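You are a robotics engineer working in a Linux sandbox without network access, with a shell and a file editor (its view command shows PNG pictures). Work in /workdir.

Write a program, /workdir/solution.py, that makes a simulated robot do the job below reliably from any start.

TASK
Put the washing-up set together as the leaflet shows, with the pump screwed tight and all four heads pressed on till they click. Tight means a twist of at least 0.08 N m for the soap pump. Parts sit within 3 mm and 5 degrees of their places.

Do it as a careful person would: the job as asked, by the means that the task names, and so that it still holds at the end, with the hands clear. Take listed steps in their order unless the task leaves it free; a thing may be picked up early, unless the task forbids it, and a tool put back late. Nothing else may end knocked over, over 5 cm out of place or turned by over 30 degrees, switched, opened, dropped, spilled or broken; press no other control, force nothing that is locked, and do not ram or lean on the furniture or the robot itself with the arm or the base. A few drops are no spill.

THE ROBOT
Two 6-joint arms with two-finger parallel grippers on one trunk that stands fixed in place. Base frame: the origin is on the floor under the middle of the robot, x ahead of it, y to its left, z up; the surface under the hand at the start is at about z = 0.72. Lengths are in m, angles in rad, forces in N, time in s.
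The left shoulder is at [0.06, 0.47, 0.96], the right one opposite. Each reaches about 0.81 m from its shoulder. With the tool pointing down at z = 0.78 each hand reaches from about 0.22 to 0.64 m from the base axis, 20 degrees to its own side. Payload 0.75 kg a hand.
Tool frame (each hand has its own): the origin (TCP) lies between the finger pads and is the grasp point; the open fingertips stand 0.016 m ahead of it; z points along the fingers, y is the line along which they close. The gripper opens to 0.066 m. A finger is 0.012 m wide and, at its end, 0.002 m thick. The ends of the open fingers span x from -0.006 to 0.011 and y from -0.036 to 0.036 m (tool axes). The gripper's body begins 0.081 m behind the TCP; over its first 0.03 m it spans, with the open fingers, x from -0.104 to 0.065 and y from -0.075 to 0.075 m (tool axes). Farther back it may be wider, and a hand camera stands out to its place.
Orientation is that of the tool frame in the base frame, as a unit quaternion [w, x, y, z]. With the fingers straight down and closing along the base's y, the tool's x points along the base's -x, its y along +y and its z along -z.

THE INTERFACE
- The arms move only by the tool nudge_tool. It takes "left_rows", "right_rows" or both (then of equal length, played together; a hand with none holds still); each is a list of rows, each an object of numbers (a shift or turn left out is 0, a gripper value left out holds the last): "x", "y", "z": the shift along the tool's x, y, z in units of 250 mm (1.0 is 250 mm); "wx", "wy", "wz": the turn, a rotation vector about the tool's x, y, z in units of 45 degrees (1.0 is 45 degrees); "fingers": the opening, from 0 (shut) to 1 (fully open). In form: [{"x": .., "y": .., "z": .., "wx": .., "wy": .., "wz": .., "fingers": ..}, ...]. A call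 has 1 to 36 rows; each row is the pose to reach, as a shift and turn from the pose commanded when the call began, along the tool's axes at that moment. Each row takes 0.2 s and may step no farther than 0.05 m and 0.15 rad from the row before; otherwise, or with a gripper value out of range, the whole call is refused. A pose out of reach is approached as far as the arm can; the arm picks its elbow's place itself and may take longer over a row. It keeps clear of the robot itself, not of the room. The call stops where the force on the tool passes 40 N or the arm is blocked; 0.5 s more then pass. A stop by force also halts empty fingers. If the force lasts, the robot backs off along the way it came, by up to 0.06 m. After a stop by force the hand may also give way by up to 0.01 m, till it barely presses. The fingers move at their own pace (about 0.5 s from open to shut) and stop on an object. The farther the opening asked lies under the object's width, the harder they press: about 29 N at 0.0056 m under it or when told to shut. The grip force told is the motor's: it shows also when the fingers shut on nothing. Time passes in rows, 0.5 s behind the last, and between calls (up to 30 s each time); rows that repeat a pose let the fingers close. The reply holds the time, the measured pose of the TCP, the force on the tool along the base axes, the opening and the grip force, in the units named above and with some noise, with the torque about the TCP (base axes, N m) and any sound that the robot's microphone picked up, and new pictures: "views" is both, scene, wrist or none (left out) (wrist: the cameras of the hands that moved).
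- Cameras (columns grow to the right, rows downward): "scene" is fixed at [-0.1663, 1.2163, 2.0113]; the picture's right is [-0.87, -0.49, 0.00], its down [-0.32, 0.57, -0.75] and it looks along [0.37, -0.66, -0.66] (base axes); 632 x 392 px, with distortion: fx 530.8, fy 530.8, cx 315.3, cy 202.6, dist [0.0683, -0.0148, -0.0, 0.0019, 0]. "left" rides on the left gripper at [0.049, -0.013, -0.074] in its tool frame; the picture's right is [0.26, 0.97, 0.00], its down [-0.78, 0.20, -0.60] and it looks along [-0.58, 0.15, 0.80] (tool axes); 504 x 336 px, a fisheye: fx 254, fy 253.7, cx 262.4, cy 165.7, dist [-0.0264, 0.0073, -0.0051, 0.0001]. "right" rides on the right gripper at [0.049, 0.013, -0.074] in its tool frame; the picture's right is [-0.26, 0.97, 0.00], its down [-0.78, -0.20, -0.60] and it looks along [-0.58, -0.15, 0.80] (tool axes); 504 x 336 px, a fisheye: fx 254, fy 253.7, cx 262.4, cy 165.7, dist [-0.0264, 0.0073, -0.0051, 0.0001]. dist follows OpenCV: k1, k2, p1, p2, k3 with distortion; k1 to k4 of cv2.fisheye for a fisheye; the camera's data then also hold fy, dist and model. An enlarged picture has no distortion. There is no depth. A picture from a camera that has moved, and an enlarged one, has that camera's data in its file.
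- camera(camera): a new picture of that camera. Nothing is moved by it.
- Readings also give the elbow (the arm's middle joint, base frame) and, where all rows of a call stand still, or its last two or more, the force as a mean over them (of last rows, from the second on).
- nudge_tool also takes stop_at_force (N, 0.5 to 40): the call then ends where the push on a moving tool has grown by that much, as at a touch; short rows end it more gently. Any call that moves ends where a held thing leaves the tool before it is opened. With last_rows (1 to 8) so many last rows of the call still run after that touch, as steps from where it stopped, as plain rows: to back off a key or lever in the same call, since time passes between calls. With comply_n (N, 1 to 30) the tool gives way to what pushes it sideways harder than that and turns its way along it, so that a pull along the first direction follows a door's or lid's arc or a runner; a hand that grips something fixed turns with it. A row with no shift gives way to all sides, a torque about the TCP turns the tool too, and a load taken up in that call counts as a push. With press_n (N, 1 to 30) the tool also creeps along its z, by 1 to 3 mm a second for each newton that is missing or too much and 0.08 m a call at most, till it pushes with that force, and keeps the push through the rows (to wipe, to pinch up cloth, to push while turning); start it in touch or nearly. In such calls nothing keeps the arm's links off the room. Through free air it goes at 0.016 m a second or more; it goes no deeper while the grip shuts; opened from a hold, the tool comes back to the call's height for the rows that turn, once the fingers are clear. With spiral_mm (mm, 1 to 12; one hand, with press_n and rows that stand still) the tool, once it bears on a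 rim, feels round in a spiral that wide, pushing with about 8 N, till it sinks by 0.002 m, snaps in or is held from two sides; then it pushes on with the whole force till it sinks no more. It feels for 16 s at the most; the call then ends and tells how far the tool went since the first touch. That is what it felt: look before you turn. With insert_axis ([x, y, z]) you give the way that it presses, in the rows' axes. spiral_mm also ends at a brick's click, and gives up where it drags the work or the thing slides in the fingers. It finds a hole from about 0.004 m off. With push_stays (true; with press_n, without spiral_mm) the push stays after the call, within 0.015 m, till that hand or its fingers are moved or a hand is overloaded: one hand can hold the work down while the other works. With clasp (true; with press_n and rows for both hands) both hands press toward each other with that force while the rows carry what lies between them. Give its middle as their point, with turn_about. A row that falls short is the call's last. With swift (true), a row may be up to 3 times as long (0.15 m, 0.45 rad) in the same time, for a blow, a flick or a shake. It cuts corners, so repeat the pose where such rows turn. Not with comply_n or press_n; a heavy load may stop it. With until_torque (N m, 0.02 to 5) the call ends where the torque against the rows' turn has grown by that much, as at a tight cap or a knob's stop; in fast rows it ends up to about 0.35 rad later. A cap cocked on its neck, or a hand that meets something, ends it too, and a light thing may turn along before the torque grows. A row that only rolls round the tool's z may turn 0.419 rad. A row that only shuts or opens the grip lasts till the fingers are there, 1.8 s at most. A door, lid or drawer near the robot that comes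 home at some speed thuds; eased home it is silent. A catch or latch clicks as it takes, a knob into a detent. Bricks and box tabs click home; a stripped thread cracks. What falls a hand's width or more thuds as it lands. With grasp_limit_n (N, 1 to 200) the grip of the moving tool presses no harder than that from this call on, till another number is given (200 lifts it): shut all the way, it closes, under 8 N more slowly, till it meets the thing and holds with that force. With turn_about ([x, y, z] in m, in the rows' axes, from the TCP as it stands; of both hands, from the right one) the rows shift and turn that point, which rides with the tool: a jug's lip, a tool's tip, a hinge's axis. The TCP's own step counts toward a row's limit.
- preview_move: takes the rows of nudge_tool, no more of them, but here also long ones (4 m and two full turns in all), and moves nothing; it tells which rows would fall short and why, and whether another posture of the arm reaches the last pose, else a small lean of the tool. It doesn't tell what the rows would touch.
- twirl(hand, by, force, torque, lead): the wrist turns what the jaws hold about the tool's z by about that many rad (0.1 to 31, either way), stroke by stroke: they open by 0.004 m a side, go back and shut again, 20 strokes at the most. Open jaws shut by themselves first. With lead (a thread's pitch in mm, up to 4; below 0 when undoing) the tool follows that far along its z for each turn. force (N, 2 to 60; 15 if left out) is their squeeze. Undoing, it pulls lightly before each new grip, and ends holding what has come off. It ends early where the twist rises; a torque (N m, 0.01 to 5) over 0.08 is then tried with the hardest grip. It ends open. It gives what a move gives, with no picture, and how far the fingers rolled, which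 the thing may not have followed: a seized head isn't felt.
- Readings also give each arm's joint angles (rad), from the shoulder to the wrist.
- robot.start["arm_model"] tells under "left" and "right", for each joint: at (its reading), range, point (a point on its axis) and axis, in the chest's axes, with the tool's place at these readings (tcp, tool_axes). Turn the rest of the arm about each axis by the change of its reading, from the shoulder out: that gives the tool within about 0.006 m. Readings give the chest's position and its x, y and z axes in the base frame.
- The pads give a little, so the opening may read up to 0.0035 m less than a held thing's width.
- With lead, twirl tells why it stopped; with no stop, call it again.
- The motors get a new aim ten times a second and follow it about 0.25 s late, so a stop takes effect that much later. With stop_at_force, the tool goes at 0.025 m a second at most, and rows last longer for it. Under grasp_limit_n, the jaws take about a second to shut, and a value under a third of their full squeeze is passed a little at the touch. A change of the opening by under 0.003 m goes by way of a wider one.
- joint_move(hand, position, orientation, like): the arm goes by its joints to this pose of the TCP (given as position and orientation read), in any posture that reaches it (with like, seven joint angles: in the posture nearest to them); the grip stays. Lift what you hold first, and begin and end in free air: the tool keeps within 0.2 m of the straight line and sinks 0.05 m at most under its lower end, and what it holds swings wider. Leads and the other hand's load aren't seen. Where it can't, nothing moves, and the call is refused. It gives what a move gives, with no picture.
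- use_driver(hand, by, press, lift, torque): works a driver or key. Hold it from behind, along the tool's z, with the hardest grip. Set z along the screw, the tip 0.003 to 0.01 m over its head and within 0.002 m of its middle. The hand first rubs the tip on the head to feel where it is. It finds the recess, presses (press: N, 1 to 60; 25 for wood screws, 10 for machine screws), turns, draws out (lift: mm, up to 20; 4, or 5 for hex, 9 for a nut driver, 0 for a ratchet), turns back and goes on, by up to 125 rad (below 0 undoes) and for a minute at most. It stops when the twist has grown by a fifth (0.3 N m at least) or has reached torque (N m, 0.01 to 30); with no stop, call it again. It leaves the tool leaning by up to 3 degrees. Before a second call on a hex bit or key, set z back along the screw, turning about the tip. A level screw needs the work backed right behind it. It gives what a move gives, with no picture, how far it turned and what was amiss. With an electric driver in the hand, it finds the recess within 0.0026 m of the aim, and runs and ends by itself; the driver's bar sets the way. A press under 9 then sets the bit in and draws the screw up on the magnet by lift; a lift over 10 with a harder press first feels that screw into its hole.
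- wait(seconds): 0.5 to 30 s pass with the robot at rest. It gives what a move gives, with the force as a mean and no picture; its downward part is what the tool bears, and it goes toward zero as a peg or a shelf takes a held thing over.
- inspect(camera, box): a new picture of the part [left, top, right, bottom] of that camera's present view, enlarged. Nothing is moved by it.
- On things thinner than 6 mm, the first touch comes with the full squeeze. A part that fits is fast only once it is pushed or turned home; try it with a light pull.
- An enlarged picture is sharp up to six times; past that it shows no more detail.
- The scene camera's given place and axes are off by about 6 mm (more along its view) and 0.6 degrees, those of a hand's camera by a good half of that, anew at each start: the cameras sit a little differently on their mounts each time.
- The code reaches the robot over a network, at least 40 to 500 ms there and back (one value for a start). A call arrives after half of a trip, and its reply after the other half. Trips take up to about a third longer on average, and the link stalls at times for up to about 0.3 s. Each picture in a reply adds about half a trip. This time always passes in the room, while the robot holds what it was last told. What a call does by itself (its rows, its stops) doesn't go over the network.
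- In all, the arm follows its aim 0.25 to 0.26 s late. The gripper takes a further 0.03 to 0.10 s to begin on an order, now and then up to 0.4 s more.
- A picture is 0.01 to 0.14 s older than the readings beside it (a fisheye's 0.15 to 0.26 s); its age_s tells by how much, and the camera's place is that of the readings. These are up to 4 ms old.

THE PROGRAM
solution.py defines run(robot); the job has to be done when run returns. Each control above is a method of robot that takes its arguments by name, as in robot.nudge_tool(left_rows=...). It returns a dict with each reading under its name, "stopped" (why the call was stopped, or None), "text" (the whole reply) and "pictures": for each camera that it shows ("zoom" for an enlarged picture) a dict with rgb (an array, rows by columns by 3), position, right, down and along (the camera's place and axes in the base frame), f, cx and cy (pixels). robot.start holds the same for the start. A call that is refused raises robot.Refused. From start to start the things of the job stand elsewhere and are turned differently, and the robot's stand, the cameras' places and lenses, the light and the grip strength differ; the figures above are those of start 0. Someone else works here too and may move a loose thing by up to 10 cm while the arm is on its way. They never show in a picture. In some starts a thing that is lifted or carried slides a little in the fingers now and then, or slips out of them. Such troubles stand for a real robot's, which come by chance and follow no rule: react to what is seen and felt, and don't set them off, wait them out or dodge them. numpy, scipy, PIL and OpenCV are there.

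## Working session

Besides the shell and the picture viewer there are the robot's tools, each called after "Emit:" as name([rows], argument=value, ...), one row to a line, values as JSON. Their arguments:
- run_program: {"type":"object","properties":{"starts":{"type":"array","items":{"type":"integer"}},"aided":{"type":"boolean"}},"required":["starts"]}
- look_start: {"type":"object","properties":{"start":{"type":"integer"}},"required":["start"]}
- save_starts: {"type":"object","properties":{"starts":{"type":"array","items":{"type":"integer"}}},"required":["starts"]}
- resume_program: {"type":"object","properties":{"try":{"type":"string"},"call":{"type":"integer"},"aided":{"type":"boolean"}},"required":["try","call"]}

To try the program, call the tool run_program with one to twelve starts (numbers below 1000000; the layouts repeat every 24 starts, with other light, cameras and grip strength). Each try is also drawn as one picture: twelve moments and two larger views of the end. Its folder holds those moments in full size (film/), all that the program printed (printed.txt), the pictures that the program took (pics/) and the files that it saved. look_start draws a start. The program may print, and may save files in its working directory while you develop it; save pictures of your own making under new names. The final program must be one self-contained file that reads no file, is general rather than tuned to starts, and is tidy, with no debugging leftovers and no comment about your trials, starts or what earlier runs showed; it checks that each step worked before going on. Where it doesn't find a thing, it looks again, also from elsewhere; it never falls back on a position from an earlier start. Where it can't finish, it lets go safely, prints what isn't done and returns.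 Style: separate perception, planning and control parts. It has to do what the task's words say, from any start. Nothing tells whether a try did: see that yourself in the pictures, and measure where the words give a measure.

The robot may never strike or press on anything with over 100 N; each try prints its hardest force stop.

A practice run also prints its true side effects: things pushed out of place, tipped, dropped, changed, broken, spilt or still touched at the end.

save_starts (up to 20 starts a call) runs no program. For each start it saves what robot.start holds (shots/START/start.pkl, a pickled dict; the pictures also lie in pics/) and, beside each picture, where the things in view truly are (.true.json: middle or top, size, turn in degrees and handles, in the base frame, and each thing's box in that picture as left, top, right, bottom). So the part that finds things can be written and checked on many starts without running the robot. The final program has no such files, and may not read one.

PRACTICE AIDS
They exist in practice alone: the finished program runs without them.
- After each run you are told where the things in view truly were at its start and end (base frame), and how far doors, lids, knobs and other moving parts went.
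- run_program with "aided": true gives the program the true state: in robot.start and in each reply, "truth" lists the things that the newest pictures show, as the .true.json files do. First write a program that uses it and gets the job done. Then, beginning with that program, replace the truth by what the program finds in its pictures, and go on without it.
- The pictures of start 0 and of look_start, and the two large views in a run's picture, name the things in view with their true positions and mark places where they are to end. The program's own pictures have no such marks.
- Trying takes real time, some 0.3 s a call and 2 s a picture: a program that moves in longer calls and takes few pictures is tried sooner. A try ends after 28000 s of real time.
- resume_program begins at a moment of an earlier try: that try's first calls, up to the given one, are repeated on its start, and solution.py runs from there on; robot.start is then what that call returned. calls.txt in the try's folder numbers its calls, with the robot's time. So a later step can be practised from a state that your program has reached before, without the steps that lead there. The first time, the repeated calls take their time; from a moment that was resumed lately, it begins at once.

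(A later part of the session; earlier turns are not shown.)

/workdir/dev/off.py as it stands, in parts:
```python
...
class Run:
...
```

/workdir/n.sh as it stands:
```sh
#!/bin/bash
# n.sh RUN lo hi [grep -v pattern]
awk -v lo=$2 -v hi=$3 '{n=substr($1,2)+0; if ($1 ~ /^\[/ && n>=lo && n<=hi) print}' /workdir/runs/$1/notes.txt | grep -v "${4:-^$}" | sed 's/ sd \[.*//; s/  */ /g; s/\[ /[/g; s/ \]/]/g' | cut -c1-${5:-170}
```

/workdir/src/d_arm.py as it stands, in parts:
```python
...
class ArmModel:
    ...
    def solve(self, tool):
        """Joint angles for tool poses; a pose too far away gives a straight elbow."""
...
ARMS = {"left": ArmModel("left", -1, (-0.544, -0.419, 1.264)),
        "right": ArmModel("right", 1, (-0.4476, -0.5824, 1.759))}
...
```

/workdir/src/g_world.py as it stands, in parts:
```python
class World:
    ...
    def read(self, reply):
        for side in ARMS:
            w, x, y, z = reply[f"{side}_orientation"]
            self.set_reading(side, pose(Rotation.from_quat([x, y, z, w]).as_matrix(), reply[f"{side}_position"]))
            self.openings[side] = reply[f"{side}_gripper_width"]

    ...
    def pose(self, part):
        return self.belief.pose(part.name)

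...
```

```bash
cd /workdir; cat src/m_hands.py src/n_fitting.py src/o_job.py; cat dev/hooks.py dev/x6.py dev/harness.py
```

```text
class Hands:
    """Takes hold of parts, passes them from hand to hand and lets go of them."""

    def __init__(self, world, eyes, motion):
        self.world, self.eyes, self.motion = world, eyes, motion
        self.grasps = {}

    def grasp_of(self, side):
        """The grasp as it is now."""
        return self.grasps[side].at(inverse(self.world.pose(self.world.held[side])) @ self.world.tool(side))

    def reach(self, side, part, grasp, run_up=0.0):
        """Bring the open fingers round a part, and make sure that it is still there."""
        world, motion = self.world, self.motion

        def track():
            home = world.pose(part) @ grasp.hold
            return Track(side, home, -home[:3, 2], PINCH_POINT)

        motion.travel({side: track().at(grasp.back + run_up)}, grasp.opening)
        self._confirm(side, part)
        self.grasps[side] = grasp
        if not (motion.advance(track(), grasp.back - 14 * MM, 30 * MM) and self._enter(track(), grasp.back - 16 * MM)):
            raise Trouble(f"the fingers met something on their way to the {part.name}")
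        world.belief.loosen(part.name, 0.1 * world.jump(part))
        self._confirm(side, part)
        motion.centre(track(), 0, 2.2 * MM, 3)

    def _enter(self, track, start):
        self.motion.centre(track, start, 2 * MM)
        return self.motion.advance(track, 0, 13 * MM) or self.motion.height(track) < 3 * MM

    def _confirm(self, side, part):
        if not self.eyes.look(side, part)[0]:
            raise Trouble(f"the {part.name} is not where it was")

    def close(self, side, part):
        """Shut the fingers; that centres the part between them and turns it square to them."""
        world, grasp = self.world, self.grasps[side]
        self.motion.grip(side, 0)
        if not self._grips(side):
            raise Trouble(f"the fingers did not get hold of the {part.name}")
        at = inverse(world.tool(side)) @ world.pose(part)
        between = at @ grasp.hold @ shift(*PINCH_POINT)
        squared = pose(rot_between(between[:3, 1], (0, 1, 0)), between[:3, 3] * [1, 0, 1]) @ shift(*-between[:3, 3])
        world.put(part, squared @ at, spread(0.3, 0.3), ARMS[side].tool)
        world.held[side] = part
        world.belief.loosen(part.name, 0.1 * world.jump(part))

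    def check_hold(self, side):
        """See how the part sits in the fingers, as it may have slid."""
        world, part = self.world, self.world.held[side]
        world.belief.loosen(part.name, 0.02 * world.jump(part))
        if not self.eyes.look(side, part)[0]:
            raise Trouble(f"the {part.name} is not seen in the hand")

    def holds(self, side):
        """Whether the fingers are still on their part."""
        part = self.world.held.get(side)
        return part is not None and self._grips(side) and self.eyes.look(side, part)[0]

    def _grips(self, side):
        return -8 * MM < self.world.openings[side] - self.grasps[side].width < 5 * MM

    def pick(self, part, step, lift):
        world, side = self.world, step.side
        self.motion.park(OTHER[side])
        self.reach(side, part, step.grasp.at(inverse(world.pose(part)) @ step.at @ step.grasp.hold))
        self.close(side, part)
        if part in DIVIDERS and world.pose(part)[2, 2] > 0.9:
            self._unrack(side, part)
        self.motion.rise(side, lift)
        self.check_hold(side)

    def _unrack(self, side, part):
        """A divider that leans in its rails jams there and would take the board along: straighten it first."""
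        world, motion = self.world, self.motion
        at, hold, board = world.pose(part), self.grasp_of(side).hold, world.pose(BEECH)
        for lean in (1.5, 0, 3):
            upright = pose(rot_between(at[:3, 2], UP + lean * DEG * board[:3, 0]) @ at[:3, :3], at[:3, 3])
            for height in (1, 6, 13, 22):
                motion.line(side, shift(z=height * MM) @ upright @ hold, 3 * MM)
                motion.learn(side)
            if self.eyes.look(side, BEECH, focus=at[:3, 3] + 0.07 * rot_z(np.arange(4) * np.pi / 2)[:, 0])[0]:
                return

    def slide_stand(self, step, goal):
        """The stand is too heavy to lift, so it is drawn over the table by its middle socket."""
        world, motion, side = self.world, self.motion, step.side
        motion.park(OTHER[side])
        self.reach(side, STAND, step.grasp)
        motion.grip(side, 0)
        aim = shift(z=2 * MM) @ world.tool(side)
        for _ in range(8):
            way = goal - world.pose(STAND)[:2, 3]
            if norm(way) < 10 * MM or not self._grips(side):
                break
            before, aim = world.tool(side), shift(*unit(way) * min(norm(way), 0.06)) @ aim
            motion.line(side, aim, 6 * MM)
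            gone = -motion.miss(side, before, PINCH_POINT)
            world.put(STAND, shift(*gone[:2]) @ world.pose(STAND), spread((4, 4, 0.3), (0.2, 0.2, 5)))
            self._confirm(side, STAND)
        self.let_go(side)

    def hand_over(self, giver, step):
        world, part = self.world, self.world.held[giver]
        self.motion.park(step.side)
        self.motion.travel({giver: step.at @ self.grasp_of(giver).hold})
        self.check_hold(giver)
        self.reach(step.side, part, step.grasp, 30 * MM)
        self.close(step.side, part)
        del world.held[giver]
        self.let_go(giver, run_out=30 * MM)
        self.motion.park(giver)
        self.check_hold(step.side)

    def let_go(self, side, onto=None, run_out=0.0):
        """Open the fingers a little and draw them off the part, which rests on another or on the table."""
        world, motion, grasp = self.world, self.motion, self.grasps.pop(side)
        if side in world.held:
            part = world.held.pop(side)
            world.belief.attach(part.name, onto and onto.name)
            world.belief.loosen(part.name, spread(1.5, 2))
        motion.relax(side)
        motion.grip(side, grasp.parting)
        motion.line(side, world.tool(side) @ shift(z=-grasp.back - run_out), 10 * MM)


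class Fitter:
    """Lowers held parts into their seats, feeling by the arm's lag whether they catch."""

    FEELING = ((0, 0), (0, 0), (1, 0), (-1, 0), (0, 1), (0, -1))

    def __init__(self, world, eyes, motion, scout, hands):
        self.world, self.eyes, self.motion, self.scout, self.hands = world, eyes, motion, scout, hands

    def track(self, side, goal, end=0.0):
        part = self.world.held[side]
        hold = self.hands.grasp_of(side).hold
        return Track(side, part.nearest_like(goal, self.world.pose(part)) @ hold, goal[:3, 2], apply(inverse(hold), UP * end))

    def set_down(self, side, at):
        """Put the held part on the table."""
        self.motion.travel({side: shift(z=30 * MM) @ at @ self.hands.grasp_of(side).hold})
        self.hands.check_hold(side)
        track = replace(self.track(side, at), axis=UP)
        if self.motion.advance(track, 5 * MM, 10 * MM):
            self.motion.advance(track, -15 * MM, 3 * MM)
        self.hands.let_go(side)

    def insert(self, side, seat, at):
        world, motion, watcher = self.world, self.motion, OTHER[side]
        grasp = self.hands.grasp_of(side)
        motion.park(watcher)
        motion.travel({side: shift(z=seat.hover) @ at @ grasp.hold})
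        self.hands.check_hold(side)
        for part in (seat.on, seat.part):
            world.belief.loosen(part.name, 0.1 * world.jump(part))
        seen = self.scout.watch(watcher, seat, [at @ grasp.hold, at @ grasp.hold @ shift(z=-grasp.back)])
        if seen.min() < 1:
            raise Trouble(f"the {(seat.on, seat.part)[seen.argmin()].name} is not seen where it should be")
        for ledge in seat.ledges:
            track = self._pass_ledge(side, seat, ledge)
        if self.motion.advance(track, 4 * MM, 12 * MM):
            self.motion.advance(track, -6 * MM, 3 * MM)
        if seat.joint == "click":
            self._press(track)

    def _pass_ledge(self, side, seat, ledge):
        motion = self.motion
        for offset in self.FEELING:
            goal = self.world.seated_pose(seat) @ shift(*np.multiply(offset, seat.play * MM))
            track = self.track(side, goal, (seat.ledges[0] - ledge) * MM)
            self.motion.advance(track, (ledge + 5) * MM, 12 * MM)
            motion.centre(track, (ledge + 3) * MM, (0.6 + 0.3 * seat.play) * MM)
            if self.motion.advance(track, (ledge - 4) * MM, 3 * MM):
                return track
            motion.relax(side)
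            motion.rise(side, 10 * MM)
            self.hands.check_hold(side)
            self.eyes.look(OTHER[side], seat.on, seat.part, focus=self.scout.joint_of(seat))
        raise Trouble(f"the {seat.part.name} does not go in")

    def _press(self, track):
        motion, side, arm = self.motion, track.side, ARMS[track.side]
        servo = motion.servos[side]
        for force in (4, 8, 12, 16, 20, 24):
            servo.push = arm.jacobian(self.world.joints[side], track.point).T @ (-force * track.axis) / arm.STIFFNESS
            motion.play({side: [servo.wanted] * 2})
            if "click" in motion.reply["text"]:
                return


# ======================================================================================
# Control: the job
# ======================================================================================

class Job:
    """Works through the leaflet."""

    DETOUR = 2.0

    def __init__(self, robot):
        self.world = World(robot.start)
        self.eyes, self.motion = Eyes(robot, self.world), Motion(robot, self.world)
        self.scout = Scout(self.world, self.eyes, self.motion)
        self.hands = Hands(self.world, self.eyes, self.motion)
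        self.fitter = Fitter(self.world, self.eyes, self.motion, self.scout, self.hands)

    def attempt(self, action, *arguments, tries=5):
        """Do something, beginning again after each trouble."""
        for left in reversed(range(tries)):
            try:
                return action(*arguments)
            except Trouble as trouble:
                print(f"Trouble: {trouble}.")
                self.recover()
                if not left:
                    raise

    def recover(self):
        """Get the hands into free air, with whatever they still hold."""
        world, hands = self.world, self.hands
        for side in sorted(hands.grasps, key=lambda s: s in world.held):
            if hands.holds(side):
                points = apply(world.pose(world.held[side]), world.held[side].spots[0])
                sunk = (Relief(world).layers[Relief.cells(points)][:, 4] - points[:, 2]).max()
                self.motion.rise(side, max(sunk + 20 * MM, 0))
            else:
                hands.let_go(side)

    def prepare(self):
        for part in self.scout.take_stock():
            self.scout.locate(part)

    def bring_stand_near(self):
        """Slide the stand to where both arms can work on it."""
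        world = self.world
        self.scout.locate(STAND)
        goal = plan_stand(world)
        if norm(goal - world.pose(STAND)[:2, 3]) > 20 * MM:
            for part in in_stands_way(world, goal, LOOSE, 28 * MM):
                self.attempt(self.clear_away, part, stand_way(world, goal))
            step = GraspPlanner(world, STAND, stand_way(world, goal)[-1], 0, exact=False).picking(0, may_pass=False)
            if not step.side:
                raise Trouble("the stand cannot be gripped")
            self.hands.slide_stand(step, goal)
            self.scout.locate(STAND)

    def clear_away(self, part, keep_clear):
        if not self.world.holder_of(part):
            self.scout.locate(part)
        self.move_aside(part, *self.plan_aside(part, keep_clear))

    def plan_aside(self, part, keep_clear):
        places = free_places(self.world, part, keep_clear)
        for grasps in (grasps_of, makeshift_grasps_of):
            planner = GraspPlanner(self.world, part, places, 30 * MM, False, grasps)
            step = planner.picking(may_pass=False)
            if step.side:
                break
        return planner, step

    def move_aside(self, part, planner, step):
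        if not self.world.holder_of(part):
            if not step.side:
                raise Trouble(f"the {part.name} cannot be gripped where it lies")
            self.hands.pick(part, step, planner.LIFT)
        side = self.world.holder_of(part)
        step = planner.placing(side, self.hands.grasp_of(side))
        if not step.side:
            raise Trouble(f"there is no place to put the {part.name}")
        self.fitter.set_down(step.side, step.at)

    def fetch(self, seat):
        """Take the part up; one that lies awkwardly is first put in a better spot."""
        world, part = self.world, seat.part
        for detours in range(3):
            self.scout.locate(part)
            step = GraspPlanner(world, part, world.seated_pose(seat), seat.hover).picking()
            if step.cost > self.DETOUR + 1 + 2 * detours:
                planner, aside = self.plan_aside(part, [world.pose(STAND)])
                if aside.cost + self.DETOUR <= step.cost:
                    self.move_aside(part, planner, aside)
                    continue
            return self.hands.pick(part, step, GraspPlanner.LIFT)
        raise Trouble(f"there is no good grip for the {part.name}")

    def fit(self, seat):
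        world, hands = self.world, self.hands
        if not world.holder_of(seat.part):
            self.fetch(seat)
        side = world.holder_of(seat.part)
        planner = GraspPlanner(world, seat.part, world.seated_pose(seat), seat.hover)
        step = planner.placing(side, hands.grasp_of(side))
        passing = planner.passing(side, hands.grasp_of(side), step.cost)
        if passing.side:
            hands.hand_over(side, passing)
            step = planner.placing(passing.side, hands.grasp_of(passing.side))
        if not step.side:
            raise Trouble(f"the {seat.part.name} cannot be fitted as it is held")
        self.fitter.insert(step.side, seat, step.at)
        hands.let_go(step.side, seat.on)
        for side in (OTHER[step.side], step.side):
            self.eyes.look(side, seat.on, seat.part, focus=self.scout.joint_of(seat))


def run(robot):
    job = Job(robot)
    job.prepare()
    job.bring_stand_near()
    for seat in LEAFLET:
        job.fit(seat)
def hook(cls, name, after=None, before=None):
    f = getattr(cls, name)
    def g(self, *a, **k):
        if before: before(self, *a, **k)
        r = f(self, *a, **k)
        if after: after(self, r, *a, **k)
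        return r
    setattr(cls, name, g)
def desc(st):
    if not st.side: return 'none'
    T = st.at @ st.grasp.hold; p = apply(st.grasp.hold, PINCH_POINT) / MM
    return f"{st.cost:.1f} {st.side[0]} p{p.round().astype(int)} a{angle_between(st.grasp.hold[:3,2],-UP)/DEG:.0f} t{angle_between(T[:3,2],-UP)/DEG:.0f}"
def pdesc(P): return 'None' if P is None else f"{(P[:3,3]/MM).round().astype(int)} tilt {angle_between(P[:3,2],UP)/DEG:.0f} yaw {yaw_of(P)/DEG:.0f}"
def terr(part, P):
    l = REC.truth.get(TRUE_NAMES[part.name])
    if not l or P is None: return ''
    c = apply(P, part.shape.corners); c = (c.min(0) + c.max(0)) / 2
    t = min(l, key=lambda t: norm(c - t['centre']))
    return f"true-err {((c - t['centre'])/MM).round()} tilt {t.get('tilt')} yaw {t.get('yaw')}"
hook(Finder, 'find', lambda s, r, part, *a, **k: (note('FIND', part.name, len(s.views), r[1], pdesc(r[0]), terr(part, r[0])), LOG.append(('find', REC.n, part.name, r, [(v.n, v.pose, named(v.hands)) for v in s.views], named(s.world.shapes())))))
hook(Eyes, 'shoot', lambda s, r, *a: setattr(r, 'n', REC.n))
hook(Finder, 'find_board', lambda s, r, part: note('FIND', part.name, r[1], pdesc(r[0])))
hook(GraspPlanner, 'picking', lambda s, r, *a, **k: note('PLAN', s.part.name, 'exact' if s.exact else 'aside', desc(r)))
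hook(Hands, 'hand_over', before=lambda s, g, st: note('HANDOVER', desc(st)))
hook(Motion, 'grip', lambda s, r, side, o, *a, **k: note(' grip', side, o / MM, '->', s.world.openings[side] / MM, s.reply[side + '_grasp_force']))
hook(Motion, 'line', lambda s, r, side, goal, *a, **k: note('   line', side[0], 'miss', s.miss(side, goal, PINCH_POINT) / MM, (twist_between(s.world.tool(side), goal)[3:] / DEG).round(1), 'z', s.world.tool(side)[2, 3] / MM, 'F', s.reply[side + '_wrist_force']))
hook(Motion, 'advance', lambda s, r, t, to, step: note(' lower to' if r else ' CAUGHT to', to / MM, 'h', s.height(t) / MM, 'lat', s.miss(t.side, t.at(s.height(t)), t.point) / MM))
def mis(w, seat):
    at = w.pose(seat.part); g = seat.part.nearest_like(w.seated_pose(seat), at); R = w.pose(STAND)[:3, :3]
    return ((w.middle(seat.part) - apply(g, seat.part.shape.middle)) @ R / MM).round(1), (twist_between(g, at)[3:] @ R / DEG).round(1)
def save_state(job, tag):
    w = job.world
    st = dict(n=REC.n, nodes={k: vars(v) for k, v in w.belief.nodes.items()}, cov=w.belief.covariance, known=[p.name for p in w.known], held={s: p.name for s, p in w.held.items()},
              servos={s: vars(v) for s, v in job.motion.servos.items()}, offsets=job.eyes.offsets, grasps={s: vars(g) for s, g in job.hands.grasps.items()}, joints=dict(w.joints))
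    LOG.append(('state', tag, copy.deepcopy(st))); note('STATE', tag, 'cpu', round(time.process_time()), 'real', round(time.time() - T0))
def restore(robot, run, tag):
    L = pickle.load(open(f'/workdir/runs/{run}/log.pkl', 'rb')); st = [e[2] for e in L if e[0] == 'state' and e[1] == tag][0]
    robot.start = dict(robot.start); robot.start['pictures'] = {k: dict(p, rgb=np.zeros((336, 504, 3), np.uint8)) for k, p in L[0][4]['pictures'].items()}
    LOG[:] = [L[0]]
    last = [e for e in L if e[0] == 'call' and e[1] <= st['n'] and 'left_position' in e[4]][-1][4]
    robot.start.update({k: v for k, v in last.items() if k != 'pictures'})
    job = Job(robot); w = job.world
    w.belief.nodes = {k: Node(**v) for k, v in st['nodes'].items()}; w.belief.covariance = st['cov']; P = {p.name: p for p in THINGS}
    w.known = {P[k] for k in st['known']}; w.held = {s: P[k] for s, k in st['held'].items()}; job.eyes.offsets = st['offsets']; w.joints = st['joints']
    for s, v in st['servos'].items(): vars(job.motion.servos[s]).update(v)
    job.hands.grasps = {s: Grasp(**g) for s, g in st['grasps'].items()}; robot.n = st['n']
    return job
hook(Job, 'fit', lambda s, r, seat: note('FITTED', seat.part.name, *mis(s.world, seat)), lambda s, seat: save_state(s, seat.part.name))
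hook(Job, 'bring_stand_near', before=lambda s: save_state(s, 'stand'))
hook(Trouble, '__init__', lambda s, r, *a: note('TROUBLE', *a))
def main(robot):
    job = Job(robot); job.prepare(); job.attempt(job.bring_stand_near, tries=3)
    for seat in LEAFLET:
        if seat.part is not PUMP_HEAD: job.attempt(job.fit, seat, tries=2)
    save_state(job, 'end')


# ---------------------------------------------------------------- dev harness
import pickle, time, traceback, copy
cv2.setNumThreads(1)
np.set_printoptions(precision=2, suppress=True, linewidth=200)
LOG = []; NOTES = []; T0 = time.time()
def note(*a):
    NOTES.append(f"[{REC.n if 'REC' in globals() else 0}] " + ' '.join(str(np.round(x, 2)) if isinstance(x, (float, np.floating, np.ndarray)) else str(x) for x in a))
def tw(t): return np.r_[t[:3] / MM, t[3:] / DEG]
class Recorder:
    def __init__(s, robot):
        s.robot = robot; s.start = robot.start; s.Refused = robot.Refused; s.n = 0; s.truth = {}; s.spent = 0
        s.keep('start', {}, robot.start)
    def keep(s, name, kw, r):
        r2 = dict(r); r2['pictures'] = {k: {a: b for a, b in p.items() if a != 'rgb'} for k, p in (r.get('pictures') or {}).items()}
        LOG.append(('call', s.n, name, kw, r2))
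        seen = {}
        for t in r.get('truth') or []: seen.setdefault(t['name'], []).append(t)
        for k, v in seen.items():
            if len(v) >= len(s.truth.get(k, [])): s.truth[k] = v
        extra = [l for l in r.get('text', '').split('\n') if l and not l.startswith(('stops so', 'left_', 'right_', 'time_s', 'chest', 'left joints', 'right joints'))]
        if name not in ('inspect', 'start') and (extra or r.get('stopped')): note('TEXT', name, r.get('stopped'), extra)
    def __getattr__(s, name):
        def call(**kw):
            t = time.time(); r = getattr(s.robot, name)(**kw); s.spent += time.time() - t
            s.n += 1; s.keep(name, kw, r); return r
        return call
SHAPE_NAMES = {id(p.shape): p.name for p in THINGS}
SHAPE_NAMES.update({id(FINGERS[1]): 'f+', id(FINGERS[-1]): 'f-', id(OPEN_FINGERTIPS): 'tips', **{id(a.body): s for s, a in ARMS.items()}})
def named(l): return [(SHAPE_NAMES[id(s)], p.astype(np.float32)) for s, p in l]
_follow = Eyes.follow
def follow(self, view, name, shape, blockers, *a, **k):
    b = self.world.belief
    e = dict(n=REC.n, name=name, shape=SHAPE_NAMES[id(shape)], cam=view.pose, guess=b.pose(name), cov=b.doubt(name, 'picture'), hands=named(view.hands), blockers=named(blockers), side=b.nodes['picture'].parent.split()[0])
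    fit = _follow(self, view, name, shape, blockers, *a, **k)
    e.update(pose=fit.pose, q=fit.quality, after=b.pose(name), cam2=view.pose, joints=dict(self.world.joints), info=fit.information, twist=fit.twist); LOG.append(('fit', e))
    note('  see', e['side'][0], name, 'q', fit.quality, 'sur', fit.surprise, 'd', tw(twist_between(e['guess'], fit.pose)), 'sd', tw(np.sqrt(np.diag(e['cov']))).round(1))
    return fit
Eyes.follow = follow
TRUE_NAMES = {'stand': 'stone sink stand', 'holder': 'white sponge holder', 'divider 1': 'green divider', 'divider 2': 'green divider', 'dispenser': 'green soap dispenser', 'pump': 'soap pump', 'pump head': 'pump head', 'blue block': 'blue scouring block', 'pink block': 'pink sponge block', 'teal head': 'teal bottle brush head', 'orange head': 'orange pot brush head', 'purple head': 'purple sponge head', 'beech board': 'beech drying board', 'walnut board': 'walnut drying board', **{c + ' handle': c + ' tipped brush handle' for c in SOCKETS}}
def true_entry(part, truth=None):
    l = sorted((truth or REC.truth).get(TRUE_NAMES[part.name], []), key=lambda t: t['centre'][0])
    return (l[-1] if part.name == 'divider 2' else l[0]) if l else None
def true_upright(part):
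    t = true_entry(part)
    if 'board' in part.name: return shift(*t['centre'][:2], TABLE)
    P = pose(rot_z(t['yaw'] * DEG), t['centre']) @ shift(*-part.shape.middle)
    if part is STAND: P[2, 3] = TABLE
    return P
def run(robot):
    global REC
    REC = Recorder(robot)
    try: main(REC)
    except Exception: note(traceback.format_exc()); print(traceback.format_exc()[-200:])
    finally:
        pickle.dump(LOG, open('log.pkl', 'wb')); open('notes.txt', 'w').write('\n'.join(NOTES) + '\n')
        print('calls', REC.n, 'real', round(time.time() - T0), 'in calls', round(REC.spent), 'cpu', round(time.process_time()))
```

```bash
cd /workdir; cat dev/off.py; cat rep.py
```

```text
"""offline helpers: load a try, rebuild views, draw overlays"""
import sys,pickle,glob,json,os
os.environ['OPENBLAS_NUM_THREADS']='1'
exec(''.join(open(f).read() for f in sorted(glob.glob('/workdir/src/*.py')))+open('/workdir/dev/harness.py').read())
sys.path.insert(0,'/workdir/tmp');from mont import mont;from plot import plot
SH={p.name:p.shape for p in THINGS};SH.update({'f+':FINGERS[1],'f-':FINGERS[-1],'tips':OPEN_FINGERTIPS,**{s:a.body for s,a in ARMS.items()}})
PART={p.name:p for p in THINGS}
class Run:
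    def __init__(s,name):
        s.dir='/workdir/runs/'+name;L=pickle.load(open(s.dir+'/log.pkl','rb'));s.L=L
        s.calls={e[1]:e[2:] for e in L if e[0]=='call'};s.fits=[e[1] for e in L if e[0]=='fit']
        s.shots=[n for n,c in s.calls.items() if c[0]=='inspect']
        s.files=dict(zip(s.shots,sorted(glob.glob(s.dir+'/pics/*_zoom.png'),key=lambda f:int(os.path.basename(f).split('_')[0]))))
    def pic(s,n):
        p=dict(s.calls[n][2]['pictures']['zoom']);p['rgb']=cv2.imread(s.files[n])[...,::-1].copy();return p
    def view(s,e): return View(s.pic(e['n']),e['cam'],un(e['hands']))
    def truth(s,upto=10**9):
        T={}
        for n,c in s.calls.items():
            if n>upto: break
            seen={}
            for t in c[2].get('truth') or []: seen.setdefault(t['name'],[]).append(t)
            for k,v in seen.items():
                if len(v)>=len(T.get(k,[])):T[k]=v
        return T
def un(l): return [(SH[n],p.astype(float)) for n,p in l]
def bright(rgb):
    im=rgb[...,::-1].astype(float);return np.ascontiguousarray(np.clip((im/np.percentile(im,99))**.75*245,0,255).astype('uint8'))
def draw(v,items,text='',sc=1,blockers=()):
    im=cv2.resize(bright(v.rgb),None,fx=sc,fy=sc,interpolation=cv2.INTER_CUBIC)
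    for sh,P,*col in items:
        o=Outline(v,sh,P,[b for b in blockers if b[0] is not sh])
        if not len(o.index): continue
        d,w=o.match(3)
        for p,ww in zip(o.pixels,w): cv2.circle(im,tuple((((p+.5)*sc-.5)*16).round().astype(int)),14,col[0] if col else (0,0,255) if ww<.3 else (255,0,0),-1,cv2.LINE_AA,4)
    cv2.putText(im,text,(3,20),0,.7,(0,0,0),4);cv2.putText(im,text,(3,20),0,.7,(0,255,255),2)
    return im
def shot(R,n,sc=1):
    F=[e for e in R.fits if e['n']==n]
    if not F:
        return draw(View(R.pic(n),np.eye(4),[]),[],str(n),sc)
    v=R.view(F[0])
    return draw(v,[(SH[e['shape']],v.pose@inverse(e['cam'])@e['pose']) for e in F],f"{n}{F[0]['side'][0]} "+' '.join(f"{e['q']:.2f}" for e in F),sc,un(F[-1]['blockers']))
class Replay:
    """world + eyes fed from a log; goto(n) gives the view of call n"""
    def __init__(s,R):
        s.R=R;s.start=copy.deepcopy(R.calls[0][2])
        for p in s.start['pictures'].values(): p['rgb']=np.zeros((336,504,3),np.uint8)
        s.w=World(s.start);s.e=Eyes(s,s.w)
        globals()['REC']=s;s.n=0;s.truth=R.truth()
    def inspect(s,**k): return {'pictures':{'zoom':s.R.pic(s.n)}}
    def goto(s,n):
        s.n=n;k=max(i for i,c in s.R.calls.items() if i<n and 'left_position' in c[2]);s.w.read(s.R.calls[k][2])
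        s.side=s.R.calls[n][1]['camera'];return s.e.shoot(s.side,(0,0,1,1))
def fitdims(build,p,free,obs,reaches=(6,5,4,3,3,3),prior=1.):
    "obs: [view, pose, guess, cov, blockers]"
    p=dict(p);p0=np.array([p[k] for k in free])
    for reach in reaches:
        sh=build(**p);dX=[]
        for k in free:
            s2=build(**{**p,k:p[k]+1e-4});dd,j=cKDTree(s2.edge_points).query(sh.edge_points);dX.append((s2.edge_points[j]-sh.edge_points)/1e-4*(dd<2e-5)[:,None])
        H=np.eye(len(free))/prior**2;g=-H@(np.array([p[k] for k in free])-p0);rs=[]
        for o in obs:
            v,P,G,C,B=o;ol=Outline(v,sh,P,B);S=np.linalg.inv(C)
            if ol.lengths.sum()<30: continue
            for it in range(3):
                ol.put(P);d,w=ol.match(reach);J=np.einsum('ij,ijk->ik',ol.normals,ol.flow);q=(w*ol.lengths).sum()/ol.lengths.sum();w=w*ol.lengths/20
                A=np.linalg.inv(J.T@(J*w[:,None])+S);b=J.T@(w*d)-S@twist_between(G,P)
                if it<2: P=moved(P,A@b)
            o[1]=P;rs.append((np.sqrt((w*d*d).sum()/w.sum()),q))
            K=np.stack([(J[:,:3]*(x[ol.index]@P[:3,:3].T)).sum(1) for x in dX],1);Bm=K.T@(J*w[:,None])
            H=H+K.T@(K*w[:,None])-Bm@A@Bm.T;g+=K.T@(w*d)-Bm@A@b
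        for k,x in zip(free,np.linalg.solve(H,g)):p[k]+=x
    print(' '.join(f'{k}={p[k]:.2f}({s:.2f})' for k,s in zip(free,np.sqrt(np.diag(np.linalg.inv(H))))),np.mean(rs,0),len(rs))
    return p
def dfl(f):
    import inspect;return {k:v.default for k,v in inspect.signature(f).parameters.items()}
def runs(pat): return sorted((os.path.basename(d) for d in glob.glob('/workdir/runs/'+pat)),key=lambda d:(d[:3],int(d.split('start')[1])))
def rep(f,*pairs):
    import glob
    p=glob.glob(f'/workdir/src/{f}_*.py')[0] if len(f)==1 else '/workdir/'+f;s=open(p).read()
    for a,b in zip(pairs[::2],pairs[1::2]):
        assert s.count(a)==1,(p,s.count(a),a);s=s.replace(a,b)
    open(p,'w').write(s)
def cut(f,a,b,new):
    "replace from marker a up to (not including) marker b; b None = to the end"
    import glob
    p=glob.glob(f'/workdir/src/{f}_*.py')[0] if len(f)==1 else '/workdir/'+f;s=open(p).read()
    assert s.count(a)==1,(p,s.count(a),a);i=s.index(a);j=len(s) if b is None else s.index(b,i+1)
    open(p,'w').write(s[:i]+new+s[j:])
```

```bash
cd /workdir; for s in 0 2 3 4; do echo == $s; ./n.sh 020_start$s 0 2000 "see\|line\|lower\|grip\|FIND" 130 | grep -v "^\[[0-9]*\] STATE"; done
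```

```text
== 0
[69] PLAN stand aside 0.0 r p[0 45 38] a0 t0
[95] PLAN holder exact 0.8 l p[0 0 46] a10 t10
[124] CAUGHT to -6.0 h 0.97 lat [-0.81 0.72 0.]
[128] FITTED holder [-0.9 -0.5 0.4] [0.4 -0.1 0.1]
[133] PLAN divider 1 exact 0.2 l p[0 0 67] a0 t3
[170] CAUGHT to -6.0 h -0.02 lat [-0.45 0.85 0.]
[174] FITTED divider 1 [-0.3 0.4 0.] [0.2 0.1 -0.2]
[179] PLAN divider 2 exact 0.5 l p[0 0 67] a20 t20
[223] CAUGHT to -6.0 h 0.38 lat [-0.63 0.96 0.]
[227] FITTED divider 2 [-0.6 -0.1 0.1] [-0.5 -0.1 -0.]
[232] PLAN dispenser exact 2.1 l p[0 0 45] a100 t8
[244] HANDOVER 2.0 r p[0 0 73] a20 t54
[284] CAUGHT to -6.0 h 0.76 lat [-0.86 -0.77 0.01]
[288] FITTED dispenser [-0.4 -0.5 0.5] [0.5 -0.6 0.2]
[293] PLAN pump exact 3.0 l p[0 0 62] a100 t11
[293] PLAN pump aside 0.3 l p[0 0 85] a100 t11
[314] CAUGHT to -15.0 h 0.92 lat [-2.26 -0.5 0.]
[320] PLAN pump exact 3.1 l p[0 0 62] a100 t13
[330] HANDOVER 2.5 r p[0 0 85] a10 t58
[371] CAUGHT to 4.0 h 9.86 lat [0.2 -0.72 0.]
[375] FITTED pump [0.5 1. 9.6] [-1.6 0.7 -0.]
[380] PLAN blue block exact 0.4 l p[0 0 72] a10 t10
[415] CAUGHT to -6.0 h 0.54 lat [-1.09 1.33 -0.]
[419] FITTED blue block [-2.3 -0.3 0.] [-0.3 1.8 -0.2]
[424] PLAN pink block exact 0.2 l p[0 0 72] a0 t1
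[466] CAUGHT to -6.0 h 0.45 lat [-0.92 1.5 0.]
[470] FITTED pink block [-1.9 1.2 0.2] [1.8 1.8 -0.5]
[475] PLAN teal handle exact 0.5 r p[0 0 86] a20 t20
[513] CAUGHT to -6.0 h 0.52 lat [-2.46 -2.75 0.]
[517] FITTED teal handle [-0. 0.5 0.5] [-0.1 -0.1 0.]
[522] PLAN orange handle exact 0.9 r p[0 0 86] a30 t30
[555] CAUGHT to -6.0 h 0.36 lat [-0.99 -0.88 -0.]
[559] FITTED orange handle [0.3 -0.4 0.2] [-0.1 -0.1 0.]
[564] PLAN purple handle exact 0.5 r p[0 0 86] a30 t30
[592] CAUGHT to -6.0 h 0.39 lat [-0.87 -0.94 -0.]
[596] FITTED purple handle [0.5 0.2 0.4] [-0.1 -0. -0.]
[601] PLAN teal head exact 0.0 r p[0 0 38] a0 t0
[633] CAUGHT to -6.0 h 4.35 lat [-0.17 -1.78 -0.]
[634] TEXT nudge_tool None ['heard: snap']
[643] FITTED teal head [0.7 1.1 0.5] [1.4 -0.3 0.]
[648] PLAN orange head exact 0.1 r p[0 0 30] a0 t1
[673] CAUGHT to 4.0 h 6.86 lat [0.01 -0.8 -0.]
[675] TEXT nudge_tool None ['heard: snap']
[683] FITTED orange head [0.1 0.1 0.2] [-0. 0. 0.]
[688] PLAN purple head exact 1.9 r p[0 0 10] a110 t20
[698] HANDOVER 1.6 l p[0 0 36] a10 t73
[729] CAUGHT to 4.0 h 4.9 lat [-1.53 0.27 0.]
[730] TEXT nudge_tool None ['heard: snap']
[739] FITTED purple head [-0.2 -0. 0.4] [0. -0.2 -0.]
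== 2
[69] PLAN stand aside 0.2 r p[0 45 38] a10 t10
[99] PLAN holder exact 1.2 l p[0 0 46] a20 t20
[126] CAUGHT to -6.0 h 0.7 lat [-0.29 1.45 0.]
[130] FITTED holder [-1.1 -0.5 0.7] [0.3 0.3 -0.3]
[135] PLAN divider 1 exact 0.4 l p[0 0 67] a20 t20
[174] CAUGHT to -6.0 h 0.06 lat [-0.51 0.62 0.]
[178] FITTED divider 1 [-0.3 0.1 0.] [0. 0.2 -0.1]
[183] PLAN divider 2 exact 0.2 l p[0 0 67] a10 t11
[222] CAUGHT to -6.0 h 0.64 lat [-1.05 1.11 0.]
[226] FITTED divider 2 [-0.1 -1.8 -0.2] [0. -0.1 -0.1]
[231] PLAN dispenser exact 0.7 l p[0 0 73] a20 t16
[270] CAUGHT to -6.0 h 0.94 lat [0.61 0.64 -0.]
[274] FITTED dispenser [0.4 1. -0.] [0.1 0.1 -1.1]
[279] PLAN pump exact 6.9 l p[0 0 104] a80 t31
[279] PLAN pump aside 1.4 l p[0 0 104] a90 t30
[300] CAUGHT to -15.0 h -0.62 lat [-2.81 0.23 0.]
[306] PLAN pump exact 2.8 l p[0 0 62] a100 t11
[317] HANDOVER 2.4 r p[0 0 85] a0 t52
[356] CAUGHT to 4.0 h 7.97 lat [-0.81 -1.59 0.01]
[360] FITTED pump [0.7 -0.1 9.2] [0.1 -1.2 -0.]
[365] PLAN blue block exact 0.3 l p[0 0 72] a0 t0
[400] CAUGHT to -6.0 h 0.39 lat [-0.63 0.75 0.]
[404] FITTED blue block [-1.9 -0.5 0.] [0.7 3. -0.8]
[409] PLAN pink block exact 0.4 l p[0 0 72] a10 t10
[447] CAUGHT to -6.0 h 0.37 lat [0.99 2.5 -0.]
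[451] FITTED pink block [-3.8 -0.5 -0.3] [2. 3. -1.2]
[456] PLAN teal handle exact 0.1 r p[0 0 86] a10 t10
[485] CAUGHT to -6.0 h 0.96 lat [-0.99 -1.41 0.]
[489] FITTED teal handle [0.5 -0.1 0.5] [-0.1 -0. -0.]
[494] PLAN orange handle exact 0.2 r p[0 0 86] a20 t20
[523] CAUGHT to -6.0 h 0.42 lat [-0.82 -1.62 0.]
[527] FITTED orange handle [0.2 0.4 0.5] [-0. -0. 0.]
[532] PLAN purple handle exact 0.1 r p[0 0 86] a10 t10
[561] CAUGHT to -6.0 h 0.69 lat [-0.97 -2.11 0.]
[565] FITTED purple handle [0.1 0.5 0.5] [-0.1 -0.1 -0.]
[570] PLAN teal head exact 0.0 r p[0 0 38] a0 t9
[589] TEXT nudge_tool stopped in row 6 (left hand): the force on the tool passed its limit at 40 N (the readings are from after th
[589] TROUBLE a move ended early: stopped in row 6 (left hand): the force on the tool passed its limit at 40 N (the readings are f
[597] TEXT nudge_tool stopped in row 7 (left hand): the force on the tool passed its limit at 40 N (the readings are from after th
[597] TROUBLE a move ended early: stopped in row 7 (left hand): the force on the tool passed its limit at 40 N (the readings are f
[599] Traceback (most recent call last):
== 3
[73] PLAN teal head aside 0.0 r p[0 0 38] a0 t0
[92] CAUGHT to -15.0 h 5.07 lat [-1.71 -0.61 0.]
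[94] PLAN stand aside 1.3 l p[0 45 38] a40 t40
[123] PLAN holder exact 3.5 l p[-35 0 46] a60 t56
[123] PLAN holder aside 1.2 l p[0 0 46] a50 t46
[145] CAUGHT to -15.0 h 0.89 lat [-0.76 1.94 0.]
[151] PLAN holder exact 0.7 l p[0 0 46] a20 t20
[153] TROUBLE the holder is not where it was
[169] PLAN holder exact 0.1 l p[0 0 46] a10 t10
[197] CAUGHT to -6.0 h 0.89 lat [-0.39 1.57 0.]
[201] FITTED holder [1. -0.6 0.3] [-0.3 0.4 0.3]
[206] PLAN divider 1 exact 0.2 l p[0 0 67] a0 t4
[247] CAUGHT to -6.0 h -0.01 lat [-0.59 1.11 0.]
[251] FITTED divider 1 [-0.3 -0.6 -0.2] [-0. -0.1 -0.2]
[256] PLAN divider 2 exact 0.7 l p[0 0 67] a20 t21
[284] CAUGHT to 54.0 h 62.32 lat [-0.73 0.84 0.01]
[289] CAUGHT to 63.0 h 66.18 lat [-0.7 0.98 0.01]
[304] CAUGHT to -6.0 h 0.88 lat [-0.61 0.66 0.01]
[308] FITTED divider 2 [-0.3 -0.7 0.2] [-0.2 0.2 -0.1]
[313] PLAN dispenser exact 0.1 l p[0 0 73] a0 t1
[349] CAUGHT to -6.0 h 0.73 lat [0.04 0.35 -0.]
[353] FITTED dispenser [-0.3 -0.4 0.3] [0.2 -0.1 -0.1]
[358] PLAN pump exact 2.5 l p[0 0 85] a40 t48
[376] TEXT nudge_tool None ['right hand out of reach, approached as far as the arm can: row 35 (row 35: the arm would meet the oth
[376] TROUBLE a move ended early: out of reach
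[385] TEXT nudge_tool None ['right hand out of reach, approached as far as the arm can: row 5 (row 5: the arm would meet the other
[385] TROUBLE a move ended early: out of reach
[387] Traceback (most recent call last):
== 4
[73] PLAN pink block aside 0.0 r p[0 0 72] a0 t1
[93] CAUGHT to -15.0 h -1.3 lat [-2.42 -0.08 0.]
[99] PLAN purple head aside 0.0 r p[0 0 36] a0 t1
[120] CAUGHT to -15.0 h 0.27 lat [-1.8 -0.2 0.]
[122] PLAN stand aside 0.6 r p[0 45 38] a0 t0
[152] PLAN holder exact none
[152] PLAN holder aside 1.5 l p[67 0 51] a30 t30
[171] CAUGHT to -15.0 h 2.32 lat [-1.76 -0.53 0.]
[177] PLAN holder exact 0.2 l p[0 0 46] a10 t10
[203] CAUGHT to -6.0 h 0.75 lat [-0.84 1.7 0.]
[207] FITTED holder [-1. -0.9 -0.1] [0.5 -0.2 0.3]
[212] PLAN divider 1 exact 0.3 l p[0 0 67] a10 t11
[235] TEXT nudge_tool None ['left hand out of reach, approached as far as the arm can: row 3 (row 3: the arm is stretched; short b
[235] TROUBLE a move ended early: out of reach
[258] CAUGHT to -6.0 h 0.33 lat [-0.56 0.56 -0.]
[262] FITTED divider 1 [-0.4 -0.2 0.1] [-0.1 -0.4 -0.2]
[267] PLAN divider 2 exact 0.2 l p[0 0 67] a0 t5
[303] CAUGHT to -6.0 h 0.32 lat [-0.68 1.02 0.]
[307] FITTED divider 2 [-0.6 -0.1 0.1] [0.3 0.2 -0.]
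[312] PLAN dispenser exact 0.7 l p[0 0 73] a30 t30
[346] CAUGHT to -6.0 h 0.7 lat [-0.91 2.2 -0.01]
[350] FITTED dispenser [-1.9 -0.7 -0.] [0.5 -0.3 0.8]
[355] PLAN pump exact 2.9 l p[0 0 62] a100 t11
[366] HANDOVER 2.4 r p[0 0 85] a10 t44
[405] CAUGHT to 4.0 h 9.07 lat [-0.34 -1.01 -0.]
[409] FITTED pump [-0.4 1. 10.] [-0.2 1.2 0.]
[414] PLAN blue block exact 0.2 l p[0 0 72] a0 t1
[449] CAUGHT to -6.0 h 0.72 lat [-0.64 1.04 0.]
[453] FITTED blue block [-2.2 -0.7 0.7] [0.3 2.7 -0.5]
[458] PLAN pink block exact 0.1 r p[0 0 72] a0 t1
[498] CAUGHT to -6.0 h 0.13 lat [-1.88 -0.08 0.]
[502] FITTED pink block [-0.1 -1.3 1.] [0.4 1.4 -0.4]
[507] PLAN teal handle exact 0.1 r p[0 0 86] a10 t10
[538] CAUGHT to -6.0 h 0.22 lat [-1.14 -1.68 -0.]
[542] FITTED teal handle [0.1 -0.2 0.5] [0. -0.1 -0.]
[547] PLAN orange handle exact 0.2 r p[0 0 86] a20 t20
[578] CAUGHT to -6.0 h -0.28 lat [-1.37 -1.98 -0.]
[582] FITTED orange handle [-0.3 0.3 0.2] [-0.1 0.1 -0.]
[587] PLAN purple handle exact 0.1 r p[0 0 86] a10 t10
[616] CAUGHT to -6.0 h -0.02 lat [-0.95 -1.08 -0.]
[620] FITTED purple handle [-0.3 -0.7 0.7] [0. 0.1 -0.]
[625] PLAN teal head exact 4.9 r p[0 0 10] a140 t52
[625] PLAN teal head aside none
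[625] PLAN teal head aside none
[635] HANDOVER 1.6 l p[0 0 38] a20 t112
[665] CAUGHT to 4.0 h 7.09 lat [0.28 0.77 0.]
[667] TEXT nudge_tool None ['heard: snap']
[675] FITTED teal head [-0.1 0.1 0.] [-0. -0.4 -0.]
[680] PLAN orange head exact 0.0 r p[0 0 30] a0 t0
[698] TEXT nudge_tool stopped in row 6 (left hand): the force on the tool passed its limit at 40 N (the readings are from after th
[698] TROUBLE a move ended early: stopped in row 6 (left hand): the force on the tool passed its limit at 40 N (the readings are f
[706] TEXT nudge_tool stopped in row 7 (left hand): the force on the tool passed its limit at 40 N (the readings are from after th
[706] TROUBLE a move ended early: stopped in row 7 (left hand): the force on the tool passed its limit at 40 N (the readings are f
[708] Traceback (most recent call last):
```

```bash
cd /workdir; grep -h TEXT runs/020_start[234]/notes.txt | cut -c1-600; cat > dev/q1.py <<'E'
exec(open('/workdir/dev/off.py').read())
R=Run(sys.argv[1])
for n in range(int(sys.argv[2]),int(sys.argv[3])+1):
    name,kw,r=R.calls[n]
    if 'left_position' in r:
        print(n,{k:len(v) if isinstance(v,list) else v for k,v in kw.items()})
        for s in ARMS:
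            w,x,y,z=r[s+'_orientation'];T=pose(Rotation.from_quat([x,y,z,w]).as_matrix(),r[s+'_position'])
            print('   ',s[0],(T[:3,3]*1000).round(),'z',T[:3,2],'q',ARMS[s].solve(T),'el',np.array(r[s+'_elbow']),r[s+'_wrist_force'])
E
python dev/q1.py 020_start2 583 598
```

```text
[589] TEXT nudge_tool stopped in row 6 (left hand): the force on the tool passed its limit at 40 N (the readings are from after the stop) (hand on the other arm); the commanded pose is now the measured one ['stopped in row 6 (left hand): the force on the tool passed its limit at 40 N (the readings are from after the stop) (hand on the other arm); the commanded pose is now the measured one']
[597] TEXT nudge_tool stopped in row 7 (left hand): the force on the tool passed its limit at 40 N (the readings are from after the stop); the commanded pose is now the measured one ['stopped in row 7 (left hand): the force on the tool passed its limit at 40 N (the readings are from after the stop); the commanded pose is now the measured one']
[376] TEXT nudge_tool None ['right hand out of reach, approached as far as the arm can: row 35 (row 35: the arm would meet the other arm; short by 0.037 m and 0.087 rad)']
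[385] TEXT nudge_tool None ['right hand out of reach, approached as far as the arm can: row 5 (row 5: the arm would meet the other arm; short by 0.02 m and 0.052 rad)']
[235] TEXT nudge_tool None ['left hand out of reach, approached as far as the arm can: row 3 (row 3: the arm is stretched; short by 0.003 m and 0.052 rad)']
[667] TEXT nudge_tool None ['heard: snap']
[698] TEXT nudge_tool stopped in row 6 (left hand): the force on the tool passed its limit at 40 N (the readings are from after the stop) (hand on the other arm); the commanded pose is now the measured one ['stopped in row 6 (left hand): the force on the tool passed its limit at 40 N (the readings are from after the stop) (hand on the other arm); the commanded pose is now the measured one']
[706] TEXT nudge_tool stopped in row 7 (left hand): the force on the tool passed its limit at 40 N (the readings are from after the stop) (hand on the other arm); the commanded pose is now the measured one ['stopped in row 7 (left hand): the force on the tool passed its limit at 40 N (the readings are from after the stop) (hand on the other arm); the commanded pose is now the measured one']
583 {'right_rows': 4}
    l [ 402.  398. 1112.] z [ 0.2  -0.07 -0.98] q [ 0.19 -0.16  1.59  0.03  1.5  -0.01] el [0.07 0.47 1.27] [2.7, -0.4, -0.8]
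    r [ 454. -325.  818.] z [-0.01 -0.02 -1.  ] q [ 0.36  0.46  1.77 -0.02  0.93  0.09] el [ 0.23 -0.4   1.2 ] [0.7, 0.1, -6.4]
585 {'right_rows': 14}
    l [ 402.  398. 1112.] z [ 0.2  -0.07 -0.98] q [ 0.19 -0.16  1.59  0.03  1.5  -0.01] el [0.07 0.47 1.27] [1.4, -0.6, -1.3]
    r [262. -76. 919.] z [ 0.03 -0.04 -1.  ] q [ 1.12  0.37  1.54 -0.04  1.25  0.09] el [ 0.13 -0.32  1.22] [-2.7, -7.5, 0.4]
587 {'left_rows': 15}
    l [338.  23. 887.] z [-0.76 -0.6  -0.25] q [ 0.65  0.96  1.13  1.23  1.66 -0.59] el [0.28 0.3  1.08] [-9.6, 6.9, 3.1]
    r [262. -76. 919.] z [ 0.03 -0.04 -1.  ] q [ 1.12  0.37  1.54 -0.04  1.25  0.09] el [ 0.13 -0.32  1.22] [-3.4, -6.7, -0.8]
589 {'left_rows': 36}
    l [343.  23. 985.] z [-0.72 -0.63 -0.3 ] q [ 0.65  0.75  1.13  1.21  1.66 -0.59] el [0.26 0.32 1.14] [-4.6, 4.5, -1.0]
    r [262. -71. 923.] z [ 0.03 -0.02 -1.  ] q [ 1.12  0.37  1.53 -0.04  1.25  0.09] el [ 0.13 -0.32  1.22] [-1.4, -2.3, -1.2]
591 {'right_rows': 1}
    l [343.  23. 985.] z [-0.72 -0.62 -0.3 ] q [ 0.65  0.75  1.13  1.21  1.67 -0.59] el [0.26 0.32 1.14] [-4.1, 3.5, -0.3]
    r [262. -70. 923.] z [ 0.04 -0.02 -1.  ] q [ 1.12  0.37  1.53 -0.04  1.25  0.08] el [ 0.13 -0.32  1.22] [-0.2, -2.7, -2.6]
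592 {'left_rows': 14}
    l [ 404.  400. 1109.] z [ 0.2  -0.07 -0.98] q [ 0.18 -0.16  1.6   0.03  1.49 -0.01] el [0.07 0.47 1.27] [6.1, -1.7, 2.6]
    r [262. -69. 924.] z [ 0.04 -0.02 -1.  ] q [ 1.12  0.37  1.52 -0.05  1.25  0.08] el [ 0.13 -0.32  1.22] [-0.5, -0.5, -1.4]
593 {'right_rows': 2}
    l [ 404.  401. 1109.] z [ 0.2  -0.06 -0.98] q [ 0.18 -0.16  1.6   0.03  1.49 -0.01] el [0.07 0.47 1.27] [7.2, -0.8, 2.1]
    r [265. -74. 925.] z [ 0.01 -0.02 -1.  ] q [ 1.1   0.37  1.52 -0.02  1.27  0.07] el [ 0.13 -0.32  1.22] [-5.8, -10.5, -1.7]
595 {'left_rows': 15}
    l [335.  20. 879.] z [-0.78 -0.58 -0.26] q [ 0.66  0.98  1.09  1.21  1.67 -0.56] el [0.28 0.3  1.08] [-11.4, 7.9, 3.4]
    r [265. -73. 926.] z [ 0.01 -0.02 -1.  ] q [ 1.1   0.37  1.52 -0.02  1.27  0.08] el [ 0.13 -0.32  1.22] [-4.3, -7.6, -2.2]
597 {'left_rows': 34}
    l [341.  36. 999.] z [-0.7  -0.61 -0.38] q [ 0.64  0.68  1.17  1.14  1.66 -0.58] el [0.25 0.33 1.16] [-11.9, 7.4, 0.0]
    r [266. -70. 929.] z [ 0.01 -0.01 -1.  ] q [ 1.1   0.37  1.51 -0.01  1.27  0.07] el [ 0.13 -0.32  1.22] [-1.9, -4.2, -1.4]
```

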